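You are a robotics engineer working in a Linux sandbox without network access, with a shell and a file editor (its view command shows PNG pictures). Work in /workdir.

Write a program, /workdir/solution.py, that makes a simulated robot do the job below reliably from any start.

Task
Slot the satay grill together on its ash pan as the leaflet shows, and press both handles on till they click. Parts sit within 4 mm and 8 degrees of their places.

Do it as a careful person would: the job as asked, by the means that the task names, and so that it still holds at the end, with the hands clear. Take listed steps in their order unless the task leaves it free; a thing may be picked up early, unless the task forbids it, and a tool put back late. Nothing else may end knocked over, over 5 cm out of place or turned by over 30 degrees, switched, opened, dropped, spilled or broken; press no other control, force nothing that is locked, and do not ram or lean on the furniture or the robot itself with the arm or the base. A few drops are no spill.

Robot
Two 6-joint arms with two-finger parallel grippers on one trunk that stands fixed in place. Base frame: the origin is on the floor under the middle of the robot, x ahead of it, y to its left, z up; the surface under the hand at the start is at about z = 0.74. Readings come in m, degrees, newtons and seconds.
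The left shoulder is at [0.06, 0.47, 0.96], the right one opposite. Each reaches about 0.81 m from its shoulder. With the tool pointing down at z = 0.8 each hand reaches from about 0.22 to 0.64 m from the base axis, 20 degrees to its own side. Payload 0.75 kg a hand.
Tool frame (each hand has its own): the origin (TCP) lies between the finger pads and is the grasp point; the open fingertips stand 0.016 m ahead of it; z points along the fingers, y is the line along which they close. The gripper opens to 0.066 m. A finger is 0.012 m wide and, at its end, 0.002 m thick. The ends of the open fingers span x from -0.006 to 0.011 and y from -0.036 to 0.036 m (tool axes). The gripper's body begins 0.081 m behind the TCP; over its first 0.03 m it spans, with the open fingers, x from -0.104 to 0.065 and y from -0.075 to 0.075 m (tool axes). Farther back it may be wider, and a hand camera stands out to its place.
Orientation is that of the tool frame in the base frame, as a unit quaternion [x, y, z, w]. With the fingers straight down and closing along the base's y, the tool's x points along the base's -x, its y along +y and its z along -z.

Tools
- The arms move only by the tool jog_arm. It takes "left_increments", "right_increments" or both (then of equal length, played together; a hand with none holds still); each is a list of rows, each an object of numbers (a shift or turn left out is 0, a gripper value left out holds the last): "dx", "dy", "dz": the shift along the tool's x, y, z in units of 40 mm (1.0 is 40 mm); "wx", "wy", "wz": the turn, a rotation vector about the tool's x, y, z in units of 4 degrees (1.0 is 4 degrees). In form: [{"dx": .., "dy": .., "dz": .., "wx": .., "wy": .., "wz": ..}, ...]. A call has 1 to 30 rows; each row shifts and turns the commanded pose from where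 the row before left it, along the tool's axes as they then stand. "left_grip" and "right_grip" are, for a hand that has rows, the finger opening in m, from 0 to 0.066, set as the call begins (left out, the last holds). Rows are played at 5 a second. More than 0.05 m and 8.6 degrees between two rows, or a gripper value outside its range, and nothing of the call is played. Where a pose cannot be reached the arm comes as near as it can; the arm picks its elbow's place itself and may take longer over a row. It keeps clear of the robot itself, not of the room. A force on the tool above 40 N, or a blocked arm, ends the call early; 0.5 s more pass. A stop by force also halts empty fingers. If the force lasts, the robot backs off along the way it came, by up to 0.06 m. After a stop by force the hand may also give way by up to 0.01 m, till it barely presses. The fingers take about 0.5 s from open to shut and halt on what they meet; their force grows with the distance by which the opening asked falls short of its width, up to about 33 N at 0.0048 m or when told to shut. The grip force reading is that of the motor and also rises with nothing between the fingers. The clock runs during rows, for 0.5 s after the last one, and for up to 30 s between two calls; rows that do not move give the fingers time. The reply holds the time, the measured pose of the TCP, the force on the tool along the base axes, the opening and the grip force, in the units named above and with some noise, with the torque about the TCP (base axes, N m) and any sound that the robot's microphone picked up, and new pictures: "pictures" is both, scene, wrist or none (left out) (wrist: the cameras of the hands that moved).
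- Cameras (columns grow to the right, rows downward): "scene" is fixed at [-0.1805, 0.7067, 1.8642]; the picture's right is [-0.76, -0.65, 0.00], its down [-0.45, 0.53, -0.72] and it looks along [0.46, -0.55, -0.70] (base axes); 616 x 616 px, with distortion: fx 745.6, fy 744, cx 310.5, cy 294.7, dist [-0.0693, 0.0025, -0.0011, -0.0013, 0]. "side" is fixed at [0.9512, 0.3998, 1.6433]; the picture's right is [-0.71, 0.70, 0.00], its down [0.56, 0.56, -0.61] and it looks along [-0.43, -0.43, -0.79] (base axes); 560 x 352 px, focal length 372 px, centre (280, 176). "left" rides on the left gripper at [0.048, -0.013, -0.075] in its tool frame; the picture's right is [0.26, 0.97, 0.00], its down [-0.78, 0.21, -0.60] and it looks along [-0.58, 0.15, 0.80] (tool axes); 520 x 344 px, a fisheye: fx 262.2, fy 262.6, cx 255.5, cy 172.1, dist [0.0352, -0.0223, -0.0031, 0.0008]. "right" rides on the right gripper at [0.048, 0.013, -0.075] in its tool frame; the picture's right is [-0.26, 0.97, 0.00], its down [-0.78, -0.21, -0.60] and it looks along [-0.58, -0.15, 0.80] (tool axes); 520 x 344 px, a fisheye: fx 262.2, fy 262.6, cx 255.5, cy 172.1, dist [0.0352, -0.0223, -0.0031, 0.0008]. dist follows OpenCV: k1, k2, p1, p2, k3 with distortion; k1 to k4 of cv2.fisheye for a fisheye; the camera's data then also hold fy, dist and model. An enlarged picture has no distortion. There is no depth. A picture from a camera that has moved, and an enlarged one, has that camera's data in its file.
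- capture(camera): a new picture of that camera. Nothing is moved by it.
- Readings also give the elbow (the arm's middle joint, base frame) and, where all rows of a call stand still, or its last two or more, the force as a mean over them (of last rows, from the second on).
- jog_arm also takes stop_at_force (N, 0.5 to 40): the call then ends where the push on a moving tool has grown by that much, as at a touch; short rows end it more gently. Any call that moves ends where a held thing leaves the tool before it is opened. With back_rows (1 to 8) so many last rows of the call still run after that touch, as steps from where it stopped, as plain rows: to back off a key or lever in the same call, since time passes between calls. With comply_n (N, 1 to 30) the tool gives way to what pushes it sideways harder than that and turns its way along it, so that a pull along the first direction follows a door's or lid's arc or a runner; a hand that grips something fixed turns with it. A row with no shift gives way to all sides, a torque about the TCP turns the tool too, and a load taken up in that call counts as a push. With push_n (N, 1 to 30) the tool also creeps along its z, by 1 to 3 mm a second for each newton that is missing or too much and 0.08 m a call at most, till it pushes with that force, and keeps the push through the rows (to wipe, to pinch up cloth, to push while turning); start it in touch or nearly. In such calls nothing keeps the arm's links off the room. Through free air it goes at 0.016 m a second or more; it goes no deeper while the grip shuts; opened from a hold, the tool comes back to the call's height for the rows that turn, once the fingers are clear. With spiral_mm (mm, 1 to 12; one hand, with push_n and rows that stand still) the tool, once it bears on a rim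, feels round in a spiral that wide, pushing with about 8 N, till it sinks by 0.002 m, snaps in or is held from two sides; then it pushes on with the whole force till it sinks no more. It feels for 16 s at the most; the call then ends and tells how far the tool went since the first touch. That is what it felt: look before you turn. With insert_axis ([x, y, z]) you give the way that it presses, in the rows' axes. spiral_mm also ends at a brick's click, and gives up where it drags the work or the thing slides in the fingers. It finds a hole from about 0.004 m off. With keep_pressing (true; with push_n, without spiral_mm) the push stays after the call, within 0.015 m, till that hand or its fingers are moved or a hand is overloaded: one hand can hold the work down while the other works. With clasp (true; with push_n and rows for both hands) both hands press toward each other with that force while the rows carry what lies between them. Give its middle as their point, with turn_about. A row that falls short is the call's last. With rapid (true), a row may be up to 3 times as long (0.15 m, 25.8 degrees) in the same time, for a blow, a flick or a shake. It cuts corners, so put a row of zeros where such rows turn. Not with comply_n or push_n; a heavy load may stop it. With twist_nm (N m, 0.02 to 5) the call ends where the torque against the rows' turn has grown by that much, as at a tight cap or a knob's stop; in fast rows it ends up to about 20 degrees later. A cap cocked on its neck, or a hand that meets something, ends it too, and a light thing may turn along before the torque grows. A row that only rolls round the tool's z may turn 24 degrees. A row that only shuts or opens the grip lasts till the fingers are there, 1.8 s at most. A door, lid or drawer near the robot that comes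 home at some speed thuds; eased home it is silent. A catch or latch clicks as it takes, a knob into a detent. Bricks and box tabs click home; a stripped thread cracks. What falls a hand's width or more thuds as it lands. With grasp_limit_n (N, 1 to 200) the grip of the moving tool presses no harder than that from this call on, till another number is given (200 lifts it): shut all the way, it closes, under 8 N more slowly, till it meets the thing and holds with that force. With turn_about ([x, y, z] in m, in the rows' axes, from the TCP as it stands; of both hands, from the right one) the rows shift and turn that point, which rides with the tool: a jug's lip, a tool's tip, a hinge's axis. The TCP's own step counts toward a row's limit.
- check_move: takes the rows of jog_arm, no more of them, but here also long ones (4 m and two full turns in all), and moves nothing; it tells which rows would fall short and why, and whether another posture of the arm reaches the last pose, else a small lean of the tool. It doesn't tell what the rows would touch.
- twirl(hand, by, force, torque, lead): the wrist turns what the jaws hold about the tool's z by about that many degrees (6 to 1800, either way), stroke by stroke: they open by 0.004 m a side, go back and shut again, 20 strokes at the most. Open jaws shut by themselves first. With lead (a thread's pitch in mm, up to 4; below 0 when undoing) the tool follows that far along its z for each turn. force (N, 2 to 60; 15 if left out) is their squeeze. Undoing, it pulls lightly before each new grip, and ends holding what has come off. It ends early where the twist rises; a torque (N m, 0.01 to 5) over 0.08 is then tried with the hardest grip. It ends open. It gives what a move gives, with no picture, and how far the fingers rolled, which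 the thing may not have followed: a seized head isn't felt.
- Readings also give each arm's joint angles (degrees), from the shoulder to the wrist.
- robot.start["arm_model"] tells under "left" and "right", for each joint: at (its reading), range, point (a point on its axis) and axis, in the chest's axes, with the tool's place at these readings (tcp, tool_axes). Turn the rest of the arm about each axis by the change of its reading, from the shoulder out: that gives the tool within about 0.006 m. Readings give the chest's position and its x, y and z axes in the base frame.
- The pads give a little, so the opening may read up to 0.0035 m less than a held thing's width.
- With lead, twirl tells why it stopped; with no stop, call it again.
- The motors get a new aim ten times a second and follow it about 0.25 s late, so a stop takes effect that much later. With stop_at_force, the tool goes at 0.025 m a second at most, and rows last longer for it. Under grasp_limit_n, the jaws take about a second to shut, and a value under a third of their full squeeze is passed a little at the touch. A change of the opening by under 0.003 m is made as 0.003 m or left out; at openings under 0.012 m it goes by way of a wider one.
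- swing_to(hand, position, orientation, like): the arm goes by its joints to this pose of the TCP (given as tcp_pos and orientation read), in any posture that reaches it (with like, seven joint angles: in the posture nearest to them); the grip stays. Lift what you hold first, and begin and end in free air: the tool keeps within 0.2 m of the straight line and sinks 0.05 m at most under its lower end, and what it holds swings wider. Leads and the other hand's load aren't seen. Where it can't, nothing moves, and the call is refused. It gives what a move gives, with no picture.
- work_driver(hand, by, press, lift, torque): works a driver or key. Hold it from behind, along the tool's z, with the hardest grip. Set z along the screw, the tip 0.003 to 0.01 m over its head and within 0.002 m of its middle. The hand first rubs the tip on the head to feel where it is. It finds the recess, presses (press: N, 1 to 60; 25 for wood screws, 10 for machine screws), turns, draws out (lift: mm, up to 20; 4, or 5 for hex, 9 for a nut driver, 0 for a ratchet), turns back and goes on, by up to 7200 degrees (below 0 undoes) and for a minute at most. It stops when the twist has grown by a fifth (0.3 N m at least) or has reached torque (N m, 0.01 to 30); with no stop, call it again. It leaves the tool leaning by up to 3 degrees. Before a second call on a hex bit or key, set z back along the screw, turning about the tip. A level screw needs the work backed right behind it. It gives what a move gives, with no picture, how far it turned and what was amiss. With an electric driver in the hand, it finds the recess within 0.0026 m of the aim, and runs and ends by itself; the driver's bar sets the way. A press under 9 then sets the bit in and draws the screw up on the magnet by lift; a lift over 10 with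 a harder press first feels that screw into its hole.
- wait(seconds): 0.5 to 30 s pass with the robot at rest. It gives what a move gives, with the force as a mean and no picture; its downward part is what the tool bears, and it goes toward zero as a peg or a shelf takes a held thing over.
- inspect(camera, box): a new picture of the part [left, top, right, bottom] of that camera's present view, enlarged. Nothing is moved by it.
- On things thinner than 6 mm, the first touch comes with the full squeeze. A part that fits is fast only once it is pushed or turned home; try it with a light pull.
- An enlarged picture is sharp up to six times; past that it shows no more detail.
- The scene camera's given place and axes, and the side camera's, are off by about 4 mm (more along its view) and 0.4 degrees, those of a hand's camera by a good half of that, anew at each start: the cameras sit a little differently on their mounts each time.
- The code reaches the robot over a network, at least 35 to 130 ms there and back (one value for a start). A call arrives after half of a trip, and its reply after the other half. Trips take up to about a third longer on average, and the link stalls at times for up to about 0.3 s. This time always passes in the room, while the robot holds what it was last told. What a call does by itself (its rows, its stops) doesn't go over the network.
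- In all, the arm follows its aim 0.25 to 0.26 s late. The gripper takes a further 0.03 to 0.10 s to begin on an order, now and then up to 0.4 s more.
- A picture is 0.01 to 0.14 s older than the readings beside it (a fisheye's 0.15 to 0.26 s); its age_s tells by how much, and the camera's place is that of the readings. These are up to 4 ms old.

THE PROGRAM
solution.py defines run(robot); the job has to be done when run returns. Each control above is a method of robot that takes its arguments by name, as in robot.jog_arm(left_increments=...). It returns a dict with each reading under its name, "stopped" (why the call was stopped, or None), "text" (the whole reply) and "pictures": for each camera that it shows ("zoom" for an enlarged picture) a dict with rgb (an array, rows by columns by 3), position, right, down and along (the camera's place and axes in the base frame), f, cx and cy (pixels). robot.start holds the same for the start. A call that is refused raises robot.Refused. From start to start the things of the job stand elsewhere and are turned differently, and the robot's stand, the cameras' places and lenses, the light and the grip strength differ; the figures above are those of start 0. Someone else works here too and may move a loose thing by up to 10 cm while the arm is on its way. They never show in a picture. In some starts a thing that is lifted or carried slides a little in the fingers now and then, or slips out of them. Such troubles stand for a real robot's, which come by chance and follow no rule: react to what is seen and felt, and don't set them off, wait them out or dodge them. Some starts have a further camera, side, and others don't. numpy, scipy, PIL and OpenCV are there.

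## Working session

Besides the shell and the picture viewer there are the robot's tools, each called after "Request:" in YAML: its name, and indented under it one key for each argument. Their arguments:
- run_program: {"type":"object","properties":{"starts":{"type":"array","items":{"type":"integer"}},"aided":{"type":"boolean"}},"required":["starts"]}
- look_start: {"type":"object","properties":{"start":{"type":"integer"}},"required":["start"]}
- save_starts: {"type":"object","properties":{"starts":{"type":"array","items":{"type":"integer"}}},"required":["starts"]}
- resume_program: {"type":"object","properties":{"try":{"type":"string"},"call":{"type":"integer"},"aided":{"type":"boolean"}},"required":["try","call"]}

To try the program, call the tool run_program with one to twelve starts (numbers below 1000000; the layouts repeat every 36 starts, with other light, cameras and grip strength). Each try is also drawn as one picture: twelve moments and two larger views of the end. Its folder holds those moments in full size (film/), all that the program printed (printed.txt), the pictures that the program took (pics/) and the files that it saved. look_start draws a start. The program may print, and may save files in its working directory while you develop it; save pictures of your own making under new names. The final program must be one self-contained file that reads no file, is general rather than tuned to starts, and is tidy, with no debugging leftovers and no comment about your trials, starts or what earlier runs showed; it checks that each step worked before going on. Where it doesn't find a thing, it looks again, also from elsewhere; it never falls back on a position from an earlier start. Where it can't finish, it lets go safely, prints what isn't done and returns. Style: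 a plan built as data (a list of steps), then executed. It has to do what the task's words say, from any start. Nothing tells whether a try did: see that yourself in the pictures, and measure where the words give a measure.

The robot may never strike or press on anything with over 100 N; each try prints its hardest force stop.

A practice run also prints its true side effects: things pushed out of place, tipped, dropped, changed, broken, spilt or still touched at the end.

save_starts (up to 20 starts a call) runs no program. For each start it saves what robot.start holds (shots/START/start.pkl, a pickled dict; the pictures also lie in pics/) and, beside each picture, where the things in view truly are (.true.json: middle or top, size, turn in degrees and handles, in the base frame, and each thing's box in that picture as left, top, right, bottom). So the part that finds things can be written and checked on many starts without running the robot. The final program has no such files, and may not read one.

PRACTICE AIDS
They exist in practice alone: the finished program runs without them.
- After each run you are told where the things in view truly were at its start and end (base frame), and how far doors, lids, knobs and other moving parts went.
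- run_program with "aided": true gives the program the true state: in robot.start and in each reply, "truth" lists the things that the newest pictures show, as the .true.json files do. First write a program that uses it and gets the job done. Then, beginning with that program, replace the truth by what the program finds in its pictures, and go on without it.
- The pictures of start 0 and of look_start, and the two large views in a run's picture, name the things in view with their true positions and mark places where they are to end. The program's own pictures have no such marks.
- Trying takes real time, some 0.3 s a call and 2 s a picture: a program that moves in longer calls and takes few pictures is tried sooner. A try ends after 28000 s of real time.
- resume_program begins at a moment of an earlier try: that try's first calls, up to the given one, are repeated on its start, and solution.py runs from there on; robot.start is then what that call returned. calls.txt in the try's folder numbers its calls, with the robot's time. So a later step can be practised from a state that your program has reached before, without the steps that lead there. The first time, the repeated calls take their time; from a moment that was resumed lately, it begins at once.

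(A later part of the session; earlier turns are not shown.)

View /workdir/v/a9094.png

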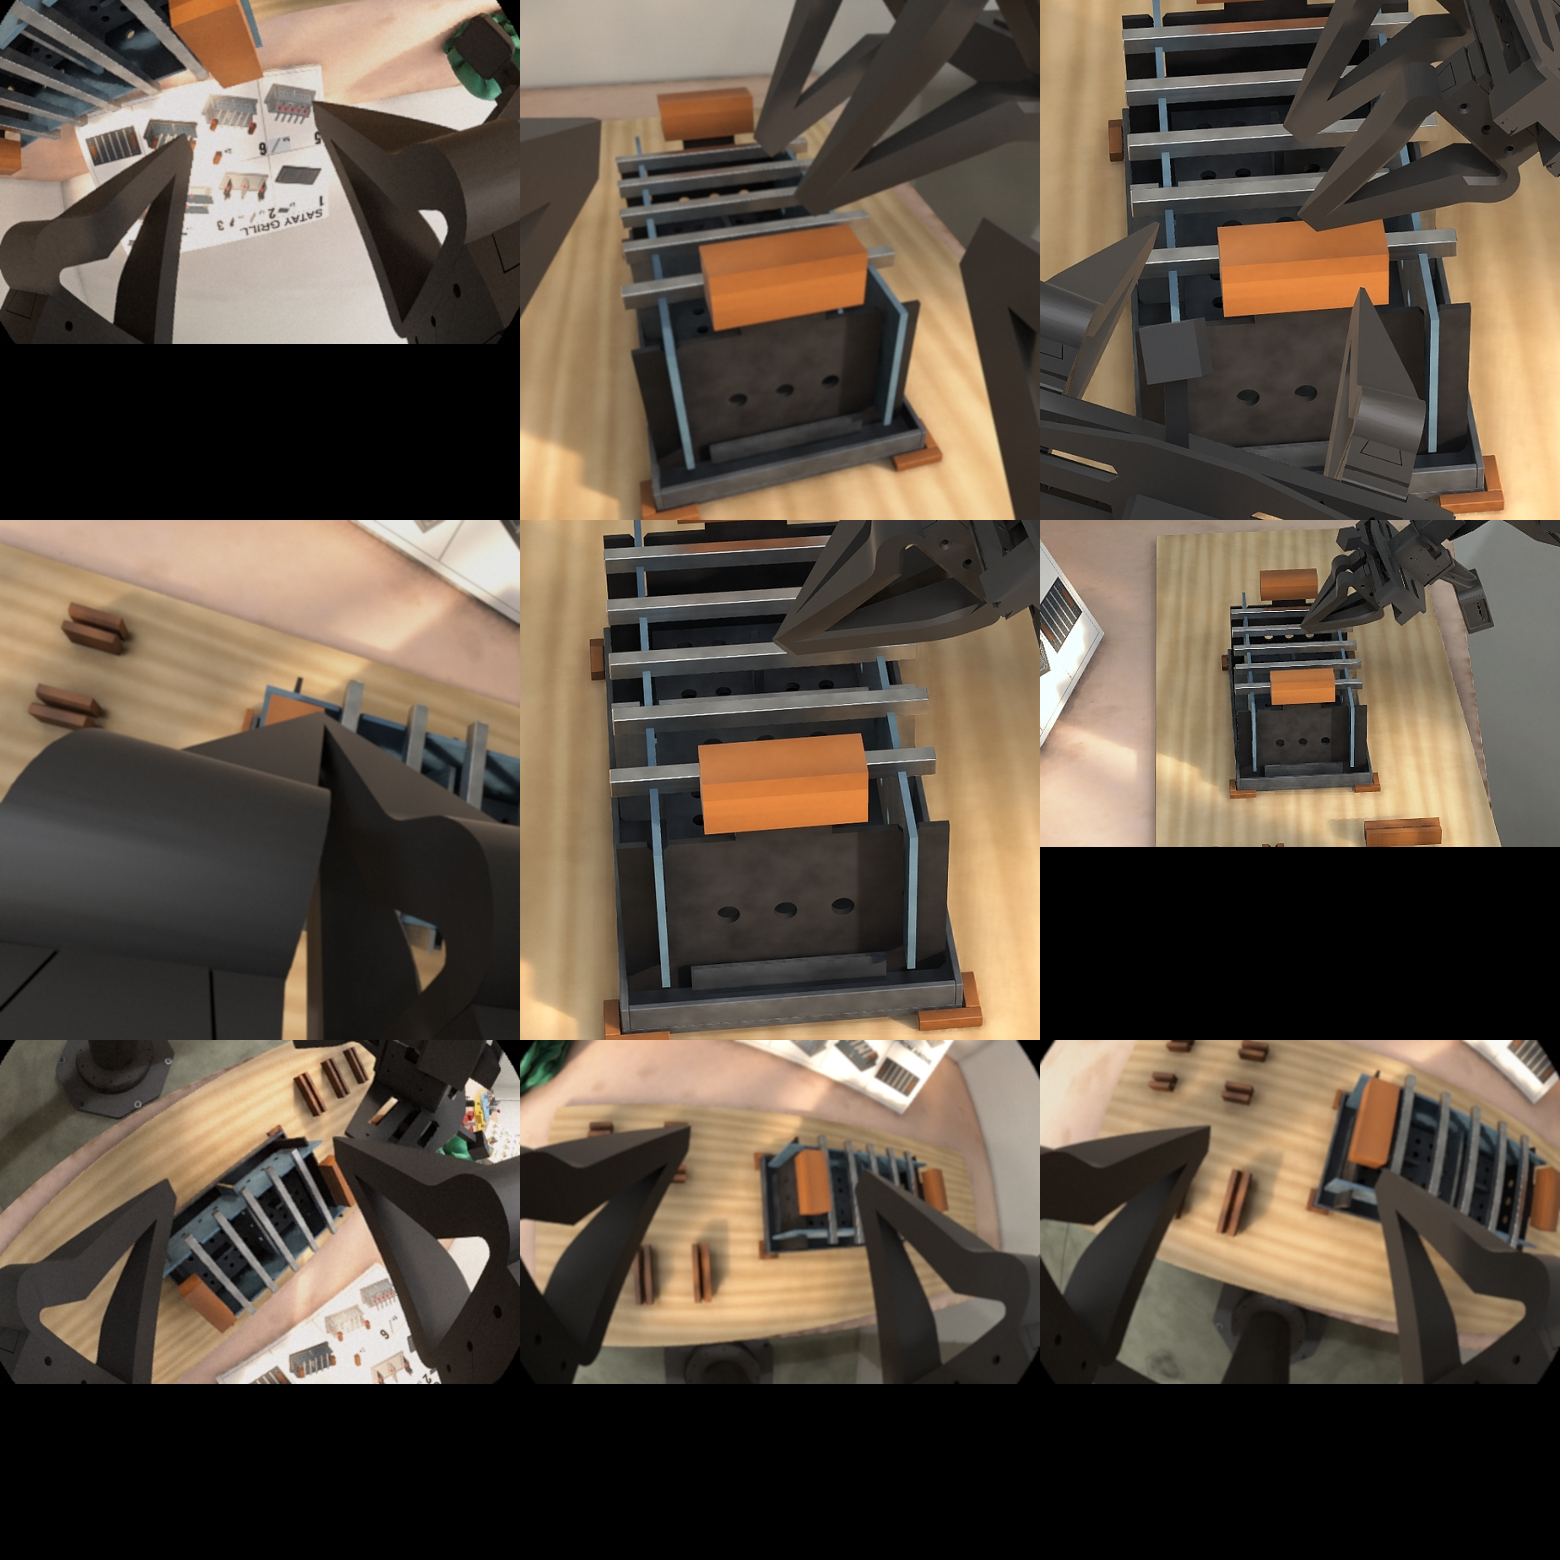

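```bash
cd /workdir; wc -l src/*.py
```

```text
   102 src/10_base.py
   191 src/20_shapes.py
   261 src/30_vision.py
   188 src/35_finding.py
   353 src/40_arm.py
   290 src/50_cell.py
   254 src/60_grips.py
   164 src/70_plan.py
   105 src/75_stock.py
    78 src/78_descent.py
   509 src/80_job.py
  2495 total
```

```bash
cd /workdir; cat src/80_job.py
```

```text
# ----------------------------------------------------------------------------- the job

def misplacement(part, T):
    """How far a part is from a pose, and by what angle, whichever way round it may be."""
    middle = pose(part.shape.middle)
    return min((gap(part.pose @ middle @ same, T @ middle) for same in SAME[part.kind]), key=lambda miss: miss[1])


def slip_doubt(part, millimetres=1.5, degrees=2.5):
    """Doubt about a part that may have slid and turned between the pads."""
    return carried(spread((millimetres, 0.4, millimetres), (0.8, degrees, 0.8)), part.local)


class Fitter:
    """Carries out the steps of the plan."""

    def __init__(self, robot):
        self.cell, self.fitted = Cell(robot), {}
        self.stock = Stock(self.cell, self.fitted)
        self.work, self.origin, self.tried, self.clicked, self.draws = None, None, None, set(), 0

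    def prepare(self):
        cell = self.cell
        cell.withdraw()
        cell.find_board()
        for arm in cell.arms:
            cell.calibrate(arm)
            cell.withdraw()
        self.stock.complete()

    # Where a part belongs.

    def place(self, step):
        return self.cell.pan.pose @ pose(np.multiply(step.place, MM), turn(Z, step.yaw))

    def misfit(self, name):
        return misplacement(self.fitted[name], self.place(STEPS[name]))

    def seat(self, step):
        """The step's place, moved along with its supports as they truly stand."""
        place = self.place(step)
        if not step.supports:
            return place
        points, shifts = [], []
        for name in step.supports:
            support, due = self.fitted[name], self.place(STEPS[name])
            stands = min((support.pose @ half for half in HALF_TURNS), key=lambda T: gap(T, due)[1])
            if len(step.supports) == 1:
                return stands @ inverse(due) @ place
            mouth = apply(inverse(due) @ place, ENTRIES[step.kind].height * MM * Z)
            point = np.clip(mouth, support.shape.low, support.shape.high)
            points.append((apply(due, point) - place[:3, 3]) * (1, 1, 0))
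            shifts.append(apply(stands, point) - apply(due, point))
        yaw = np.cross(points, shifts)[:, 2].sum() / np.square(points).sum()
        return shifted(place, np.mean(shifts, 0) * (1, 1, 0)) @ turned(Z, yaw / DEG)

    def engaged(self, step, part):
        """Tells whether a part is already between the guides of the step's seat."""
        x, y, z = (apply(inverse(self.place(step)) @ part.pose, part.shape.middle) - part.shape.middle) / MM
        near = np.hypot(x, y) < 8 and -3 < z < ENTRIES[step.kind].height - 3.5
        return part in self.clicked or near and misplacement(part, self.place(step))[1] < 9

    def on_the_grill(self, part):
        x, y, _ = apply(inverse(self.cell.pan.pose) @ part.pose, part.shape.middle)
        return abs(x) < PAN.high[0] and abs(y) < PAN.high[1]

    # Looking.

    def observe(self, arms, part, doubt, centre, others=()):
        """Measure these hands, a part, and the fitted parts that matter to it. Tells whether the part was seen."""
        cell, before = self.cell, part.local
        views = cell.look(arms, centre, max(0.075, 0.6 * np.linalg.norm(part.shape.high - part.shape.low)) + 0.02)
        doubts = {self.fitted[name]: spread((1.2, 0.5, 0.4), (1.0, 0.3, 0.5)) for name in others}
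        cell.measure(views, arms, {**doubts, part: doubt, cell.pan: level_doubt(cell.pan.pose, 0.2, 0.05, 0.01, 0.01)})
        if part.match < 0.6:
            first = part.local, part.seen, part.match
            part.local, part.doubt = before, 16 * doubt
            fit(views, cell.bodies(), [part], [part], guesses=80, rounds=5)
            if part.match < first[2] + 0.1:
                part.local, part.seen, part.match = first
        if part.kind == "bar":
            lengthwise = doubt + spread((4, 0, 0), 0)
            starts = [(3 * (x == 0), part.local @ pose(x * MM * X), lengthwise) for x in range(-96, 97, 8)]
            refit(views, cell.bodies(), part, starts)
        log('  see', part.kind, round(part.seen), round(part.match, 2), mmdeg(untwist(inverse(before) @ part.local)), [(round(v.seen), round(v.match, 2)) for v in views], 'trim', *[(arm.hand.pose - arm.modelled(arm.joints, arm.errors))[:3, 3] / MM for arm in arms])
        snap(part.kind, views, cell.bodies())
        return part.match > 0.45

    def lose(self, part, likely=None):
        """Seek a part that is not where it was thought to be. One that was let fall comes with its likely poses."""
        log('LOST', part.kind)
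        last_place = part.pose[:3, 3]
        if likely is None or part.kind in SMALL or not self.stock.retrieve(part, likely):
            self.cell.parts.remove(part)
            self.work = None
            self.stock.complete(last_place)

    # Handling.

    def pinch(self, hold):
        """Shut the fingers; open them again unless they have met the expected width. Tells whether they have."""
        arm = hold.arm
        arm.rest(4, grip=0)
        log('grasp', arm.name, hold.part.kind, arm.opening / MM, mmdeg(untwist(inverse(arm.hand.pose) @ hold.where @ hold.grip)))
        holding = max(hold.width - 4 * MM, hold.width / 2) < arm.opening < hold.width + 4 * MM
        if not holding:
            arm.rest(3, grip=hold.opening)
        return holding

    def take_over(self, hold):
        """Note that a part is now between the pads, which have lined it up."""
        arm, part = hold.arm, hold.part
        miss = untwist(inverse(arm.hand.pose) @ hold.where @ hold.grip)
        part.parent, part.local = arm.hand, twist(miss * (1, 0, 1, 0, 1, 0)) @ inverse(hold.grip)
        arm.held, arm.held_width, self.work = part, hold.width, part

    def release(self, arm, opening, gently=False):
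        """Let go; gently, the part first comes to rest between the loosened fingers."""
        if arm.held.parent is arm.hand:
            arm.held.attach(self.cell.board)
        arm.held = None
        if gently:
            arm.rest(4, grip=arm.held_width + 3.5 * MM)
        arm.rest(3, grip=opening)

    def back_away(self, arm, direction):
        """Move straight on till the hand and its load are clear or the arm is at its end. Tells whether it could.

        A nearly straight elbow keeps its angle meanwhile; the hand leans a little instead.
        """
        start, way = arm.hand.pose, 0

        def station(length):
            T, stretch = shifted(start, length * direction), arm.stretch(start)
            return arm.leant_to(T, stretch if stretch > EASY_REACH else min(arm.stretch(T), EASY_REACH), 70 * length)

        for length in np.arange(0.004, 0.16, 0.004):
            if arm.strain(station(length)) > max(12, 1.2 * arm.strain(start)):
                break
            way, q = length, arm.joints_for(station(length))
            if all(self.cell.room(arm, q, opening, enough=0.02) >= 0.02 for opening in (0, None)):
                break
        arm.follow([arm.joints_for(station(share * way)) for share in eased(way / 0.01)], free=False)
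        return gap(arm.hand.pose, station(way))[0] < 0.01

    def close_in(self, hold, direction, watchers, doubt):
        """Bring the open fingers round a part, looking on the way.

        Gives the hold as it has then to be, or None if the part has to be sought anew.
        Where a fingertip lands on something too soon, it tries again a little to either side.
        """
        cell, arm, part = self.cell, hold.arm, hold.part
        offset, planned = inverse(stance(part)) @ hold.where, hold.where @ hold.grip
        sway = abs((inverse(planned) @ part.pose @ hold.grip)[1, 3]) if part.kind == "side plate" else 0
        opening = min(hold.opening + 2 * sway, WIDE_OPEN)
        cell.travel(arm, arm.joints_for(shifted(planned, 0.045 * direction)), grip=opening)
        if not self.observe([arm] + watchers, part, doubt, apply(part.pose, part.shape.middle)):
            return None
        tool = stance(part) @ offset @ hold.grip
        if max(np.divide(gap(tool, planned), (0.008, 6))) > 1 + 2 * len(watchers):
            if part.kind in HOOKS and not watchers:
                return None
            raise Trouble(f"the {part.kind} has moved")
        cell.glide(arm, shifted(tool, 0.033 * direction), 0.012, 3 * MM, tries=4)
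        for aside in (0, 2.5, -2.5, 4.5, -4.5):
            aim = tool @ pose(aside * MM * Y)
            arm.follow(arm.line(shifted(aim, 11 * MM * direction), 0.01), free=False)
            cell.glide(arm, aim, 0.005, 2 * MM, tries=2, free=False)
            if (arm.hand.pose - tool)[:3, 3] @ direction < 3.5 * MM:
                break
        return hold._replace(where=stance(part) @ offset)

    def pick(self, step, hold):
        arm, part, out = hold.arm, hold.part, way_out(hold.where @ hold.grip)
        final = self.close_in(hold, out, [], level_doubt(part.pose, 2, 2, 0.4, 0.6))
        if final is None:
            return self.lose(part)
        engaged = self.engaged(step, part)
        if not engaged:
            self.origin = part.pose
        if part.kind == "bar" and out[2] < np.cos(18 * DEG):
            # A hand that is rolled this far gets round the bar only with its lower finger on the ground.
            # The bar tips up between the pads under a light squeeze; a hard one would lever the hand off it.
            for opening, squeeze in ((hold.width + 4.2 * MM, 200), (hold.width / 2, 3), (0, 200)):
                arm.push(final.where @ final.grip, -Z, [5] * 7, grip=opening, grasp_limit_n=squeeze)
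        if not self.pinch(final):
            self.back_away(arm, out)
            if part.kind in HOOKS and not engaged:
                self.lose(part)
            raise Trouble(f"the {arm.name} hand does not get hold of the {part.kind}")
        self.take_over(final)
        rolled = part.kind == "handle" and (arm.opening > HANDLE_GAUGE) != (hold.width > HANDLE_GAUGE)
        if not engaged and not self.back_away(arm, Z):
            arm.follow(arm.line(final.where @ hold.grip, 0.005), free=False)
            self.release(arm, hold.opening)
            part.pose = self.origin
            raise Trouble(f"the {part.kind} does not come loose")
        if rolled and not engaged:
            self.start_afresh(step)
            raise Trouble("the handle's slot is not on the side where it seemed to be")

    def hand_over(self, hold):
        cell, part, taker = self.cell, hold.part, hold.arm
        giver = cell.other(taker)
        cell.travel(giver, giver.joints_for(hold.where @ inverse(part.local)))
        giver.rest()
        hold = hold._replace(where=part.pose)
        final = self.close_in(hold, -(hold.where @ hold.grip)[:3, 2], [giver], slip_doubt(part))
        if final is None:
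            raise Trouble(f"the {part.kind} is not seen in the {giver.name} hand")
        if not self.pinch(final):
            self.back_away(taker, -taker.hand.pose[:3, 2])
            raise Trouble(f"the {taker.name} hand does not get hold of the {part.kind}")
        self.take_over(final)
        self.release(giver, giver.held_width + 0.022)
        self.back_away(giver, -giver.hand.pose[:3, 2])

    def put_down(self, hold):
        cell, arm, part = self.cell, hold.arm, hold.part
        cell.travel(arm, arm.joints_for(shifted(hold.where, 0.025 * Z) @ hold.grip))
        self.observe([arm], part, slip_doubt(part), part.pose[:3, 3])
        Descent(arm, hold.where, ONTO_THE_BOARD).lower(-1.5)
        self.release(arm, hold.opening)
        part.pose = hold.where
        self.back_away(arm, way_out(arm.hand.pose))

    def put_in(self, step, hold):
        """Bring the held part over its seat, line it up by sight, let it down, and let go."""
        cell, arm, part = self.cell, hold.arm, hold.part
        watcher, offset, entry = cell.other(arm), inverse(self.seat(step)) @ hold.where, ENTRIES[step.kind]
        lift, inward = offset[2, 3] * Z, -np.sign(step.place[1]) * cell.pan.pose[:3, 1]
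        descent, arm.heard_click = Descent(arm, shifted(hold.where, -lift), entry, inward), False
        engaged = self.engaged(step, part)
        if not engaged:
            cell.travel(arm, arm.joints_for(descent.tool(entry.height + 14)))
            arm.rest()
        lower_edges = apply(part.pose, part.shape.skin[part.shape.skin[:, 2] < 0.02][::4])
        arms = [arm, watcher][:1 + cell.aim_camera(watcher, lower_edges, lambda d: 5 * (d[:, 2] - 0.6) ** 2,
                                                   [arm.joints_for(hold.where @ hold.grip)])]
        for attempt in range(6):
            seen = self.observe(arms, part, slip_doubt(part), descent.station(entry.height)[:3, 3], step.supports)
            engaged = (engaged or attempt > 0) and seen and self.engaged(step, part)
            descent.goal = shifted((self.place(step) if engaged else self.seat(step)) @ offset, -lift)
            if not engaged:
                if not seen or max(np.divide(gap(inverse(part.local), hold.grip), (0.008, 6))) > 1:
                    raise Trouble(f"the {part.kind} has slid in the fingers")
                descent.line_up()
            if step.name in SIDE_PLATES:
                # A cross plate that leans slips into its slot only under a wide sweep.
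                descent.sweep[0] = np.clip(max(self.misfit(name)[1] for name in step.supports), entry.wiggle[0], 4.5)
            looks = [h for h in entry.looks if lift[2] / MM < h < descent.height() - 5]
            arrived = descent.lower(max(looks, default=lift[2] / MM - 1.5))
            if arrived and not looks or arm.heard_click or descent.height() < entry.drop:
                break
            if not arrived:
                descent.relieve(wholly=attempt == 2)
        else:
            raise Trouble(f"the {step.name} does not go in")
        arm.rest(2)
        self.release(arm, hold.opening, gently=step.name in CROSS_PLATES)
        part.pose = min((self.place(step) @ half for half in HALF_TURNS), key=lambda T: gap(T, descent.goal)[1])
        self.back_away(arm, way_out(arm.hand.pose))
        self.verify(step, part, arms)

    def approach(self, hold, doubt):
        """Close in on a thing from above; for a hold without width, with shut fingers."""
        self.tried = hold
        final = self.close_in(hold if hold.width else hold._replace(opening=0), Z, [], doubt)
        if final is None:
            if hold.part in self.cell.parts:
                self.lose(hold.part)
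            raise Trouble(f"the {hold.part.kind} is not seen where it was")
        return final

    def reach_for(self, thing, grips, doubt):
        """Bring whichever hand has it easier to one of these grips on a thing."""
        tables = [Holds(self.cell, arm, thing, grips, [thing.pose], 0, 0.045) for arm in self.cell.arms]
        holds = cheapest([(directly, table, table) for table in tables])
        if not holds:
            raise Trouble(f"no hand reaches the {thing.kind}")
        return self.approach(holds[0], doubt)

    def rake(self, hook, end):
        """Move a part that no grip reaches to where one does, with the shut fingertips hooked on its side."""
        arm, part, tip = hook.arm, hook.part, apply(hook.grip, FINGERTIP)
        motion = inverse(hook.where) @ end.where @ inverse(part.pose) @ hook.where
        moved = apply(motion, (tip[0], part.shape.high[1] + 2 * MM, 0))
        hook = self.approach(hook, level_doubt(part.pose, 2, 2, 0.4, 0.6))
        start, direction = hook.where @ hook.grip, -hook.where[:3, 1]
        path = arm.line(shifted(start, (tip - moved)[1] * direction), 0.005, start)
        reached = itertools.takewhile(lambda q: arm.strain(arm.modelled(q, arm.errors)) < np.inf, path)
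        clear = itertools.takewhile(lambda q: self.cell.room(arm, q, ignore=[part]) > 0, reached)
        arm.follow([path[0], *clear], free=False)
        arm.follow(arm.line(shifted(arm.hand.pose, 0.04 * Z - 0.008 * direction), 0.01), free=False)
        before, part.pose = part.pose, end.where
        self.lose(part)
        if any(misplacement(other, before)[0] < 3 * MM for other in self.stock.loose(part.kind)):
            raise Trouble(f"the {part.kind} has not come along with the fingertips")

    def draw_board(self, distance):
        """Pinch an empty rack and draw the board's left end this much nearer, bearing a part of its weight."""
        cell, board = self.cell, self.cell.board
        hold = self.reach_for(board, RACK_GRIPS, level_doubt(board.pose, 0.5, 0.05, 0.01, 0.01))
        arm, start = hold.arm, board.pose

        def swung(way):
            return start @ pose(BOARD_PIVOT) @ turned(Z, way / (RACK - BOARD_PIVOT)[1] / DEG) @ pose(-BOARD_PIVOT)

        stopped, gone, force = not self.pinch(hold), 0, 9
        while not stopped and gone < distance and force < 23:
            stopped = arm.push(swung(gone + 4 * MM) @ hold.grip, 0.55 * Z - X, [force] * 2)
            before, gone = gone, (apply(start @ hold.grip, FINGERTIP) - apply(arm.hand.pose, FINGERTIP))[0]
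            log('  swing', round(force, 1), round(gone / MM, 1), arm.reply[arm.name + '_force'])
            force += np.clip(2 - 0.5 * (gone - before) / MM, -1, 2)
        arm.rest(2)
        arm.rest(3, grip=hold.opening)
        self.back_away(arm, Z)
        cell.follow_board([swung(share * gone) for share in np.linspace(0, 1, 5)])

    def bring_board_near(self):
        """Swing the board nearer if its far half is beyond the arms."""
        first = self.cell.table.pose[0, 3]
        while self.draws < 2:
            excess = self.cell.board.pose[0, 3] - max(FARTHEST_BOARD, first - LONGEST_DRAW)
            if excess < 0.012:
                return
            self.draws += 1
            self.draw_board(excess * (1 - RACK[1] / BOARD_PIVOT[1]))

    def press(self, step, handle):
        """Press on a handle's top with the shut fingertips, harder and harder, till it clicks."""
        hold = self.reach_for(handle, PRESSES, spread(1.5, 1.5))
        arm = hold.arm
        arm.heard_click = False
        for force in range(8, 37, 4):
            stopped = arm.push(hold.where @ hold.grip, -Z, [force - 2, force, force])
            sunk = apply(inverse(hold.where) @ arm.hand.pose, FINGERTIP) - apply(hold.grip, FINGERTIP)
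            log('  press', force, sunk / MM, arm.reply[arm.name + '_force'])
            if stopped or arm.heard_click or np.abs(sunk).max() > 8 * MM:
                break
        arm.rest(2)
        self.back_away(arm, Z)
        arm.rest(2, grip=WIDE_OPEN)
        self.verify(step, handle, [arm])

    def verify(self, step, part, arms):
        """See whether a part that the first of these hands has just left sits in its place."""
        if arms[0].heard_click and step.kind == "handle":
            self.clicked.add(part)
        if not self.observe(arms, part, spread(1.5, 1.5), apply(part.pose, part.shape.middle), step.supports):
            heights = np.arange(0, ENTRIES[step.kind].height, 6) * MM
            return self.lose(part, [shifted(self.place(step), height * Z) for height in heights])
        distance, angle = misplacement(part, self.place(step))
        log('PLACED', step.name, '%.1f mm %.1f deg' % (distance / MM, angle), mmdeg(untwist(inverse(self.cell.pan.pose) @ part.pose))[:3])
        straight = angle < (1.5 if step.name in CROSS_PLATES and SIDE_PLATES[0] not in self.fitted else 4)
        if straight and distance < ENTRIES[step.kind].play * MM and (part in self.clicked or step.kind != "handle"):
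            self.fitted[step.name], self.work = part, None

    def resting_places(self, part):
        """Endings at which a part can be left for a while."""
        if "plate" in part.kind:
            return [(self.origin @ half, 0, 0.04) for half in HALF_TURNS]
        rolls = zip(ROLLS, (0, 15, 15, 15) if part.kind == "handle" else (0,))
        return [(part.shape.spun(T, roll), cost, 0.04)
                for T, (roll, cost) in itertools.product(free_spots(self.cell, part), rolls)]

    def pass_on(self, hold):
        """Hand the held part over, or lay it down, as this hold asks."""
        arm = hold.arm if hold.arm.held else self.cell.other(hold.arm)
        if self.cell.room(arm, arm.joints) < 0.01:
            self.back_away(arm, Z)
        (self.put_down if arm is hold.arm else self.hand_over)(hold)

    def advance(self, step):
        """Do the next thing that brings a part for this step nearer to its seat."""
        if step.supports and not self.work:
            self.bring_board_near()
        cell, place = self.cell, self.place(step)
        if not self.work and not self.stock.loose(step.kind):
            self.stock.complete()
        loose = self.stock.loose(step.kind)
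        part = self.work or next((p for p in loose if misplacement(p, place)[0] < 0.018), None)
        part = part or easiest(cell, [p for p in loose if self.on_the_grill(p)], DEAREST)
        for most in (DEAR, DEAREST):
            part = part or easiest(cell, loose, most)
            holds = not part and step.kind in HOOKS and cheapest([way for p in loose for way in rakings(cell, p)], most)
            if holds:
                return self.rake(*holds)
        if not part:
            raise Trouble(f"no {step.kind} is within reach")
        engaged = self.engaged(step, part)
        if engaged and step.kind == "handle" and part in loose and part not in self.clicked:
            return self.press(step, part)
        holds = choose_way(cell, part, [ending for ending in endings(step.kind, self.seat(step))
                                        if not engaged or gap(ending[0], part.pose)[1] < 90])
        last = holds and len(holds) == 1
        if not holds and not ("plate" in step.kind and part in loose):
            holds = choose_way(cell, part, self.resting_places(part))
        if not holds:
            raise Trouble(f"the {step.kind} cannot be brought to its place")
        self.tried = holds[0]
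        if last:
            return self.put_in(step, holds[0])
        return self.pick(step, holds[0]) if part in loose else self.pass_on(holds[0])

    def recover(self, step):
        """After a trouble: get the hands free, and take note of what has slipped out of them."""
        for arm in self.cell.arms:
            part = arm.held
            if part and arm.opening < 0.4 * arm.held_width:
                self.release(arm, 0.02)
                self.back_away(arm, Z)
                below = [T for T in (self.origin, self.seat(step)) if np.linalg.norm((T - part.pose)[:2, 3]) < 0.03]
                if part.kind in SMALL and below:
                    part.pose = below[0]
                else:
                    self.lose(part, below)
            elif self.cell.room(arm, arm.joints) < 0.01:
                self.back_away(arm, Z)

    def start_afresh(self, step):
        """Lay aside the part that keeps giving trouble, and find it anew."""
        self.put_back()
        parts = [part for part in self.stock.loose(step.kind) if not self.engaged(step, part)]
        if parts and not any(arm.held for arm in self.cell.arms):
            self.lose(self.tried.part if self.tried and self.tried.part in parts else parts[0])

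    def carry_out(self, step):
        troubles, troubled = 0, False
        log('STEP', step.name, 't', self.cell.arms[0].reply['t'])
        for arm in self.cell.arms:
            arm.failures.clear()
        for _ in range(36):
            dump(self, f'state_{len(_R[0].log) - 1}.pkl')
            try:
                if troubled:
                    self.recover(step)
                    if troubles % 3 == 0 and step.kind in HOOKS:
                        self.start_afresh(step)
                troubled, self.tried = False, None
                self.advance(step)
            except Trouble as trouble:
                log('TROUBLE', trouble)
                troubles, troubled = troubles + 1, True
                if troubles > 8:
                    raise
                print(f"Trying the {step.name} again: {trouble}.")
                if self.tried:
                    self.tried.arm.failures.append(self.tried.where @ self.tried.grip)
            if step.name in self.fitted:
                return
        raise Trouble(f"the {step.name} does not come to sit")

    def audit(self):
        """Look the whole grill over; steps whose parts have left their places count as not done."""
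        cell = self.cell
        for arm in cell.arms:
            cell.aim_camera(arm, apply(cell.pan.pose, PATCH * (0.5, 0.5, 0) + (0, arm.side * 0.04, 0.1)),
                            lambda d: 5 * (d[:, 2] - 0.8) ** 2)
        views = cell.look(cell.arms, apply(cell.pan.pose, 0.06 * Z), 0.17)
        cell.measure(views, cell.arms, {part: spread(1.2, 1) for part in self.fitted.values()})
        snap('audit', views, cell.bodies())
        for name, part in list(self.fitted.items()):
            distance, angle = self.misfit(name)
            log('AUDIT', name, round(part.seen), round(part.match, 2), '%.1f mm %.1f deg' % (distance / MM, angle))
            gone = part.kind in SMALL and part.seen > 20 and part.match < 0.35
            if distance > (2 + ENTRIES[part.kind].play / 2) * MM or angle > 6.5 or gone:
                del self.fitted[name]

    def put_back(self):
        """Bring a part that is still in a hand to where it can be left."""
        for _ in range(4):
            holding = any(arm.held for arm in self.cell.arms)
            holds = holding and choose_way(self.cell, self.work, self.resting_places(self.work))
            if holds:
                self.pass_on(holds[0])

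    def let_go(self):
        """Set a part that is still in a hand down on whatever is under it."""
        for arm in self.cell.arms:
            if arm.held:
                stations = [shifted(arm.hand.pose, -depth * Z) for depth in np.arange(0, 0.4, 0.002)]
                touch = next((T for T in stations if self.cell.room(arm, arm.joints_for(T)) < MM), stations[0])
                arm.follow(arm.line(touch, 0.008), free=False)
                self.release(arm, min(arm.held_width + 0.014, WIDE_OPEN))
                self.back_away(arm, way_out(arm.hand.pose))


def run(robot):
    fitter = Fitter(robot)

    def assemble():
        fitter.prepare()
        for _ in range(3):
            steps = [step for step in PLAN if step.name not in fitter.fitted]
            for step in steps:
                fitter.carry_out(step)
            if steps:
                fitter.audit()

    # Whatever stops one stage, the later ones still leave the hands empty and clear.
    for stage in (assemble, fitter.put_back, fitter.let_go, fitter.cell.withdraw):
        try:
            stage()
        except Exception as trouble:
            log('FAILED', __import__('traceback').format_exc())
            print("Trouble:", trouble)
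    undone = [step.name for step in PLAN if step.name not in fitter.fitted]
    print("Not in place: " + ", ".join(undone) if undone else "The grill is together and both handles have clicked.")
```

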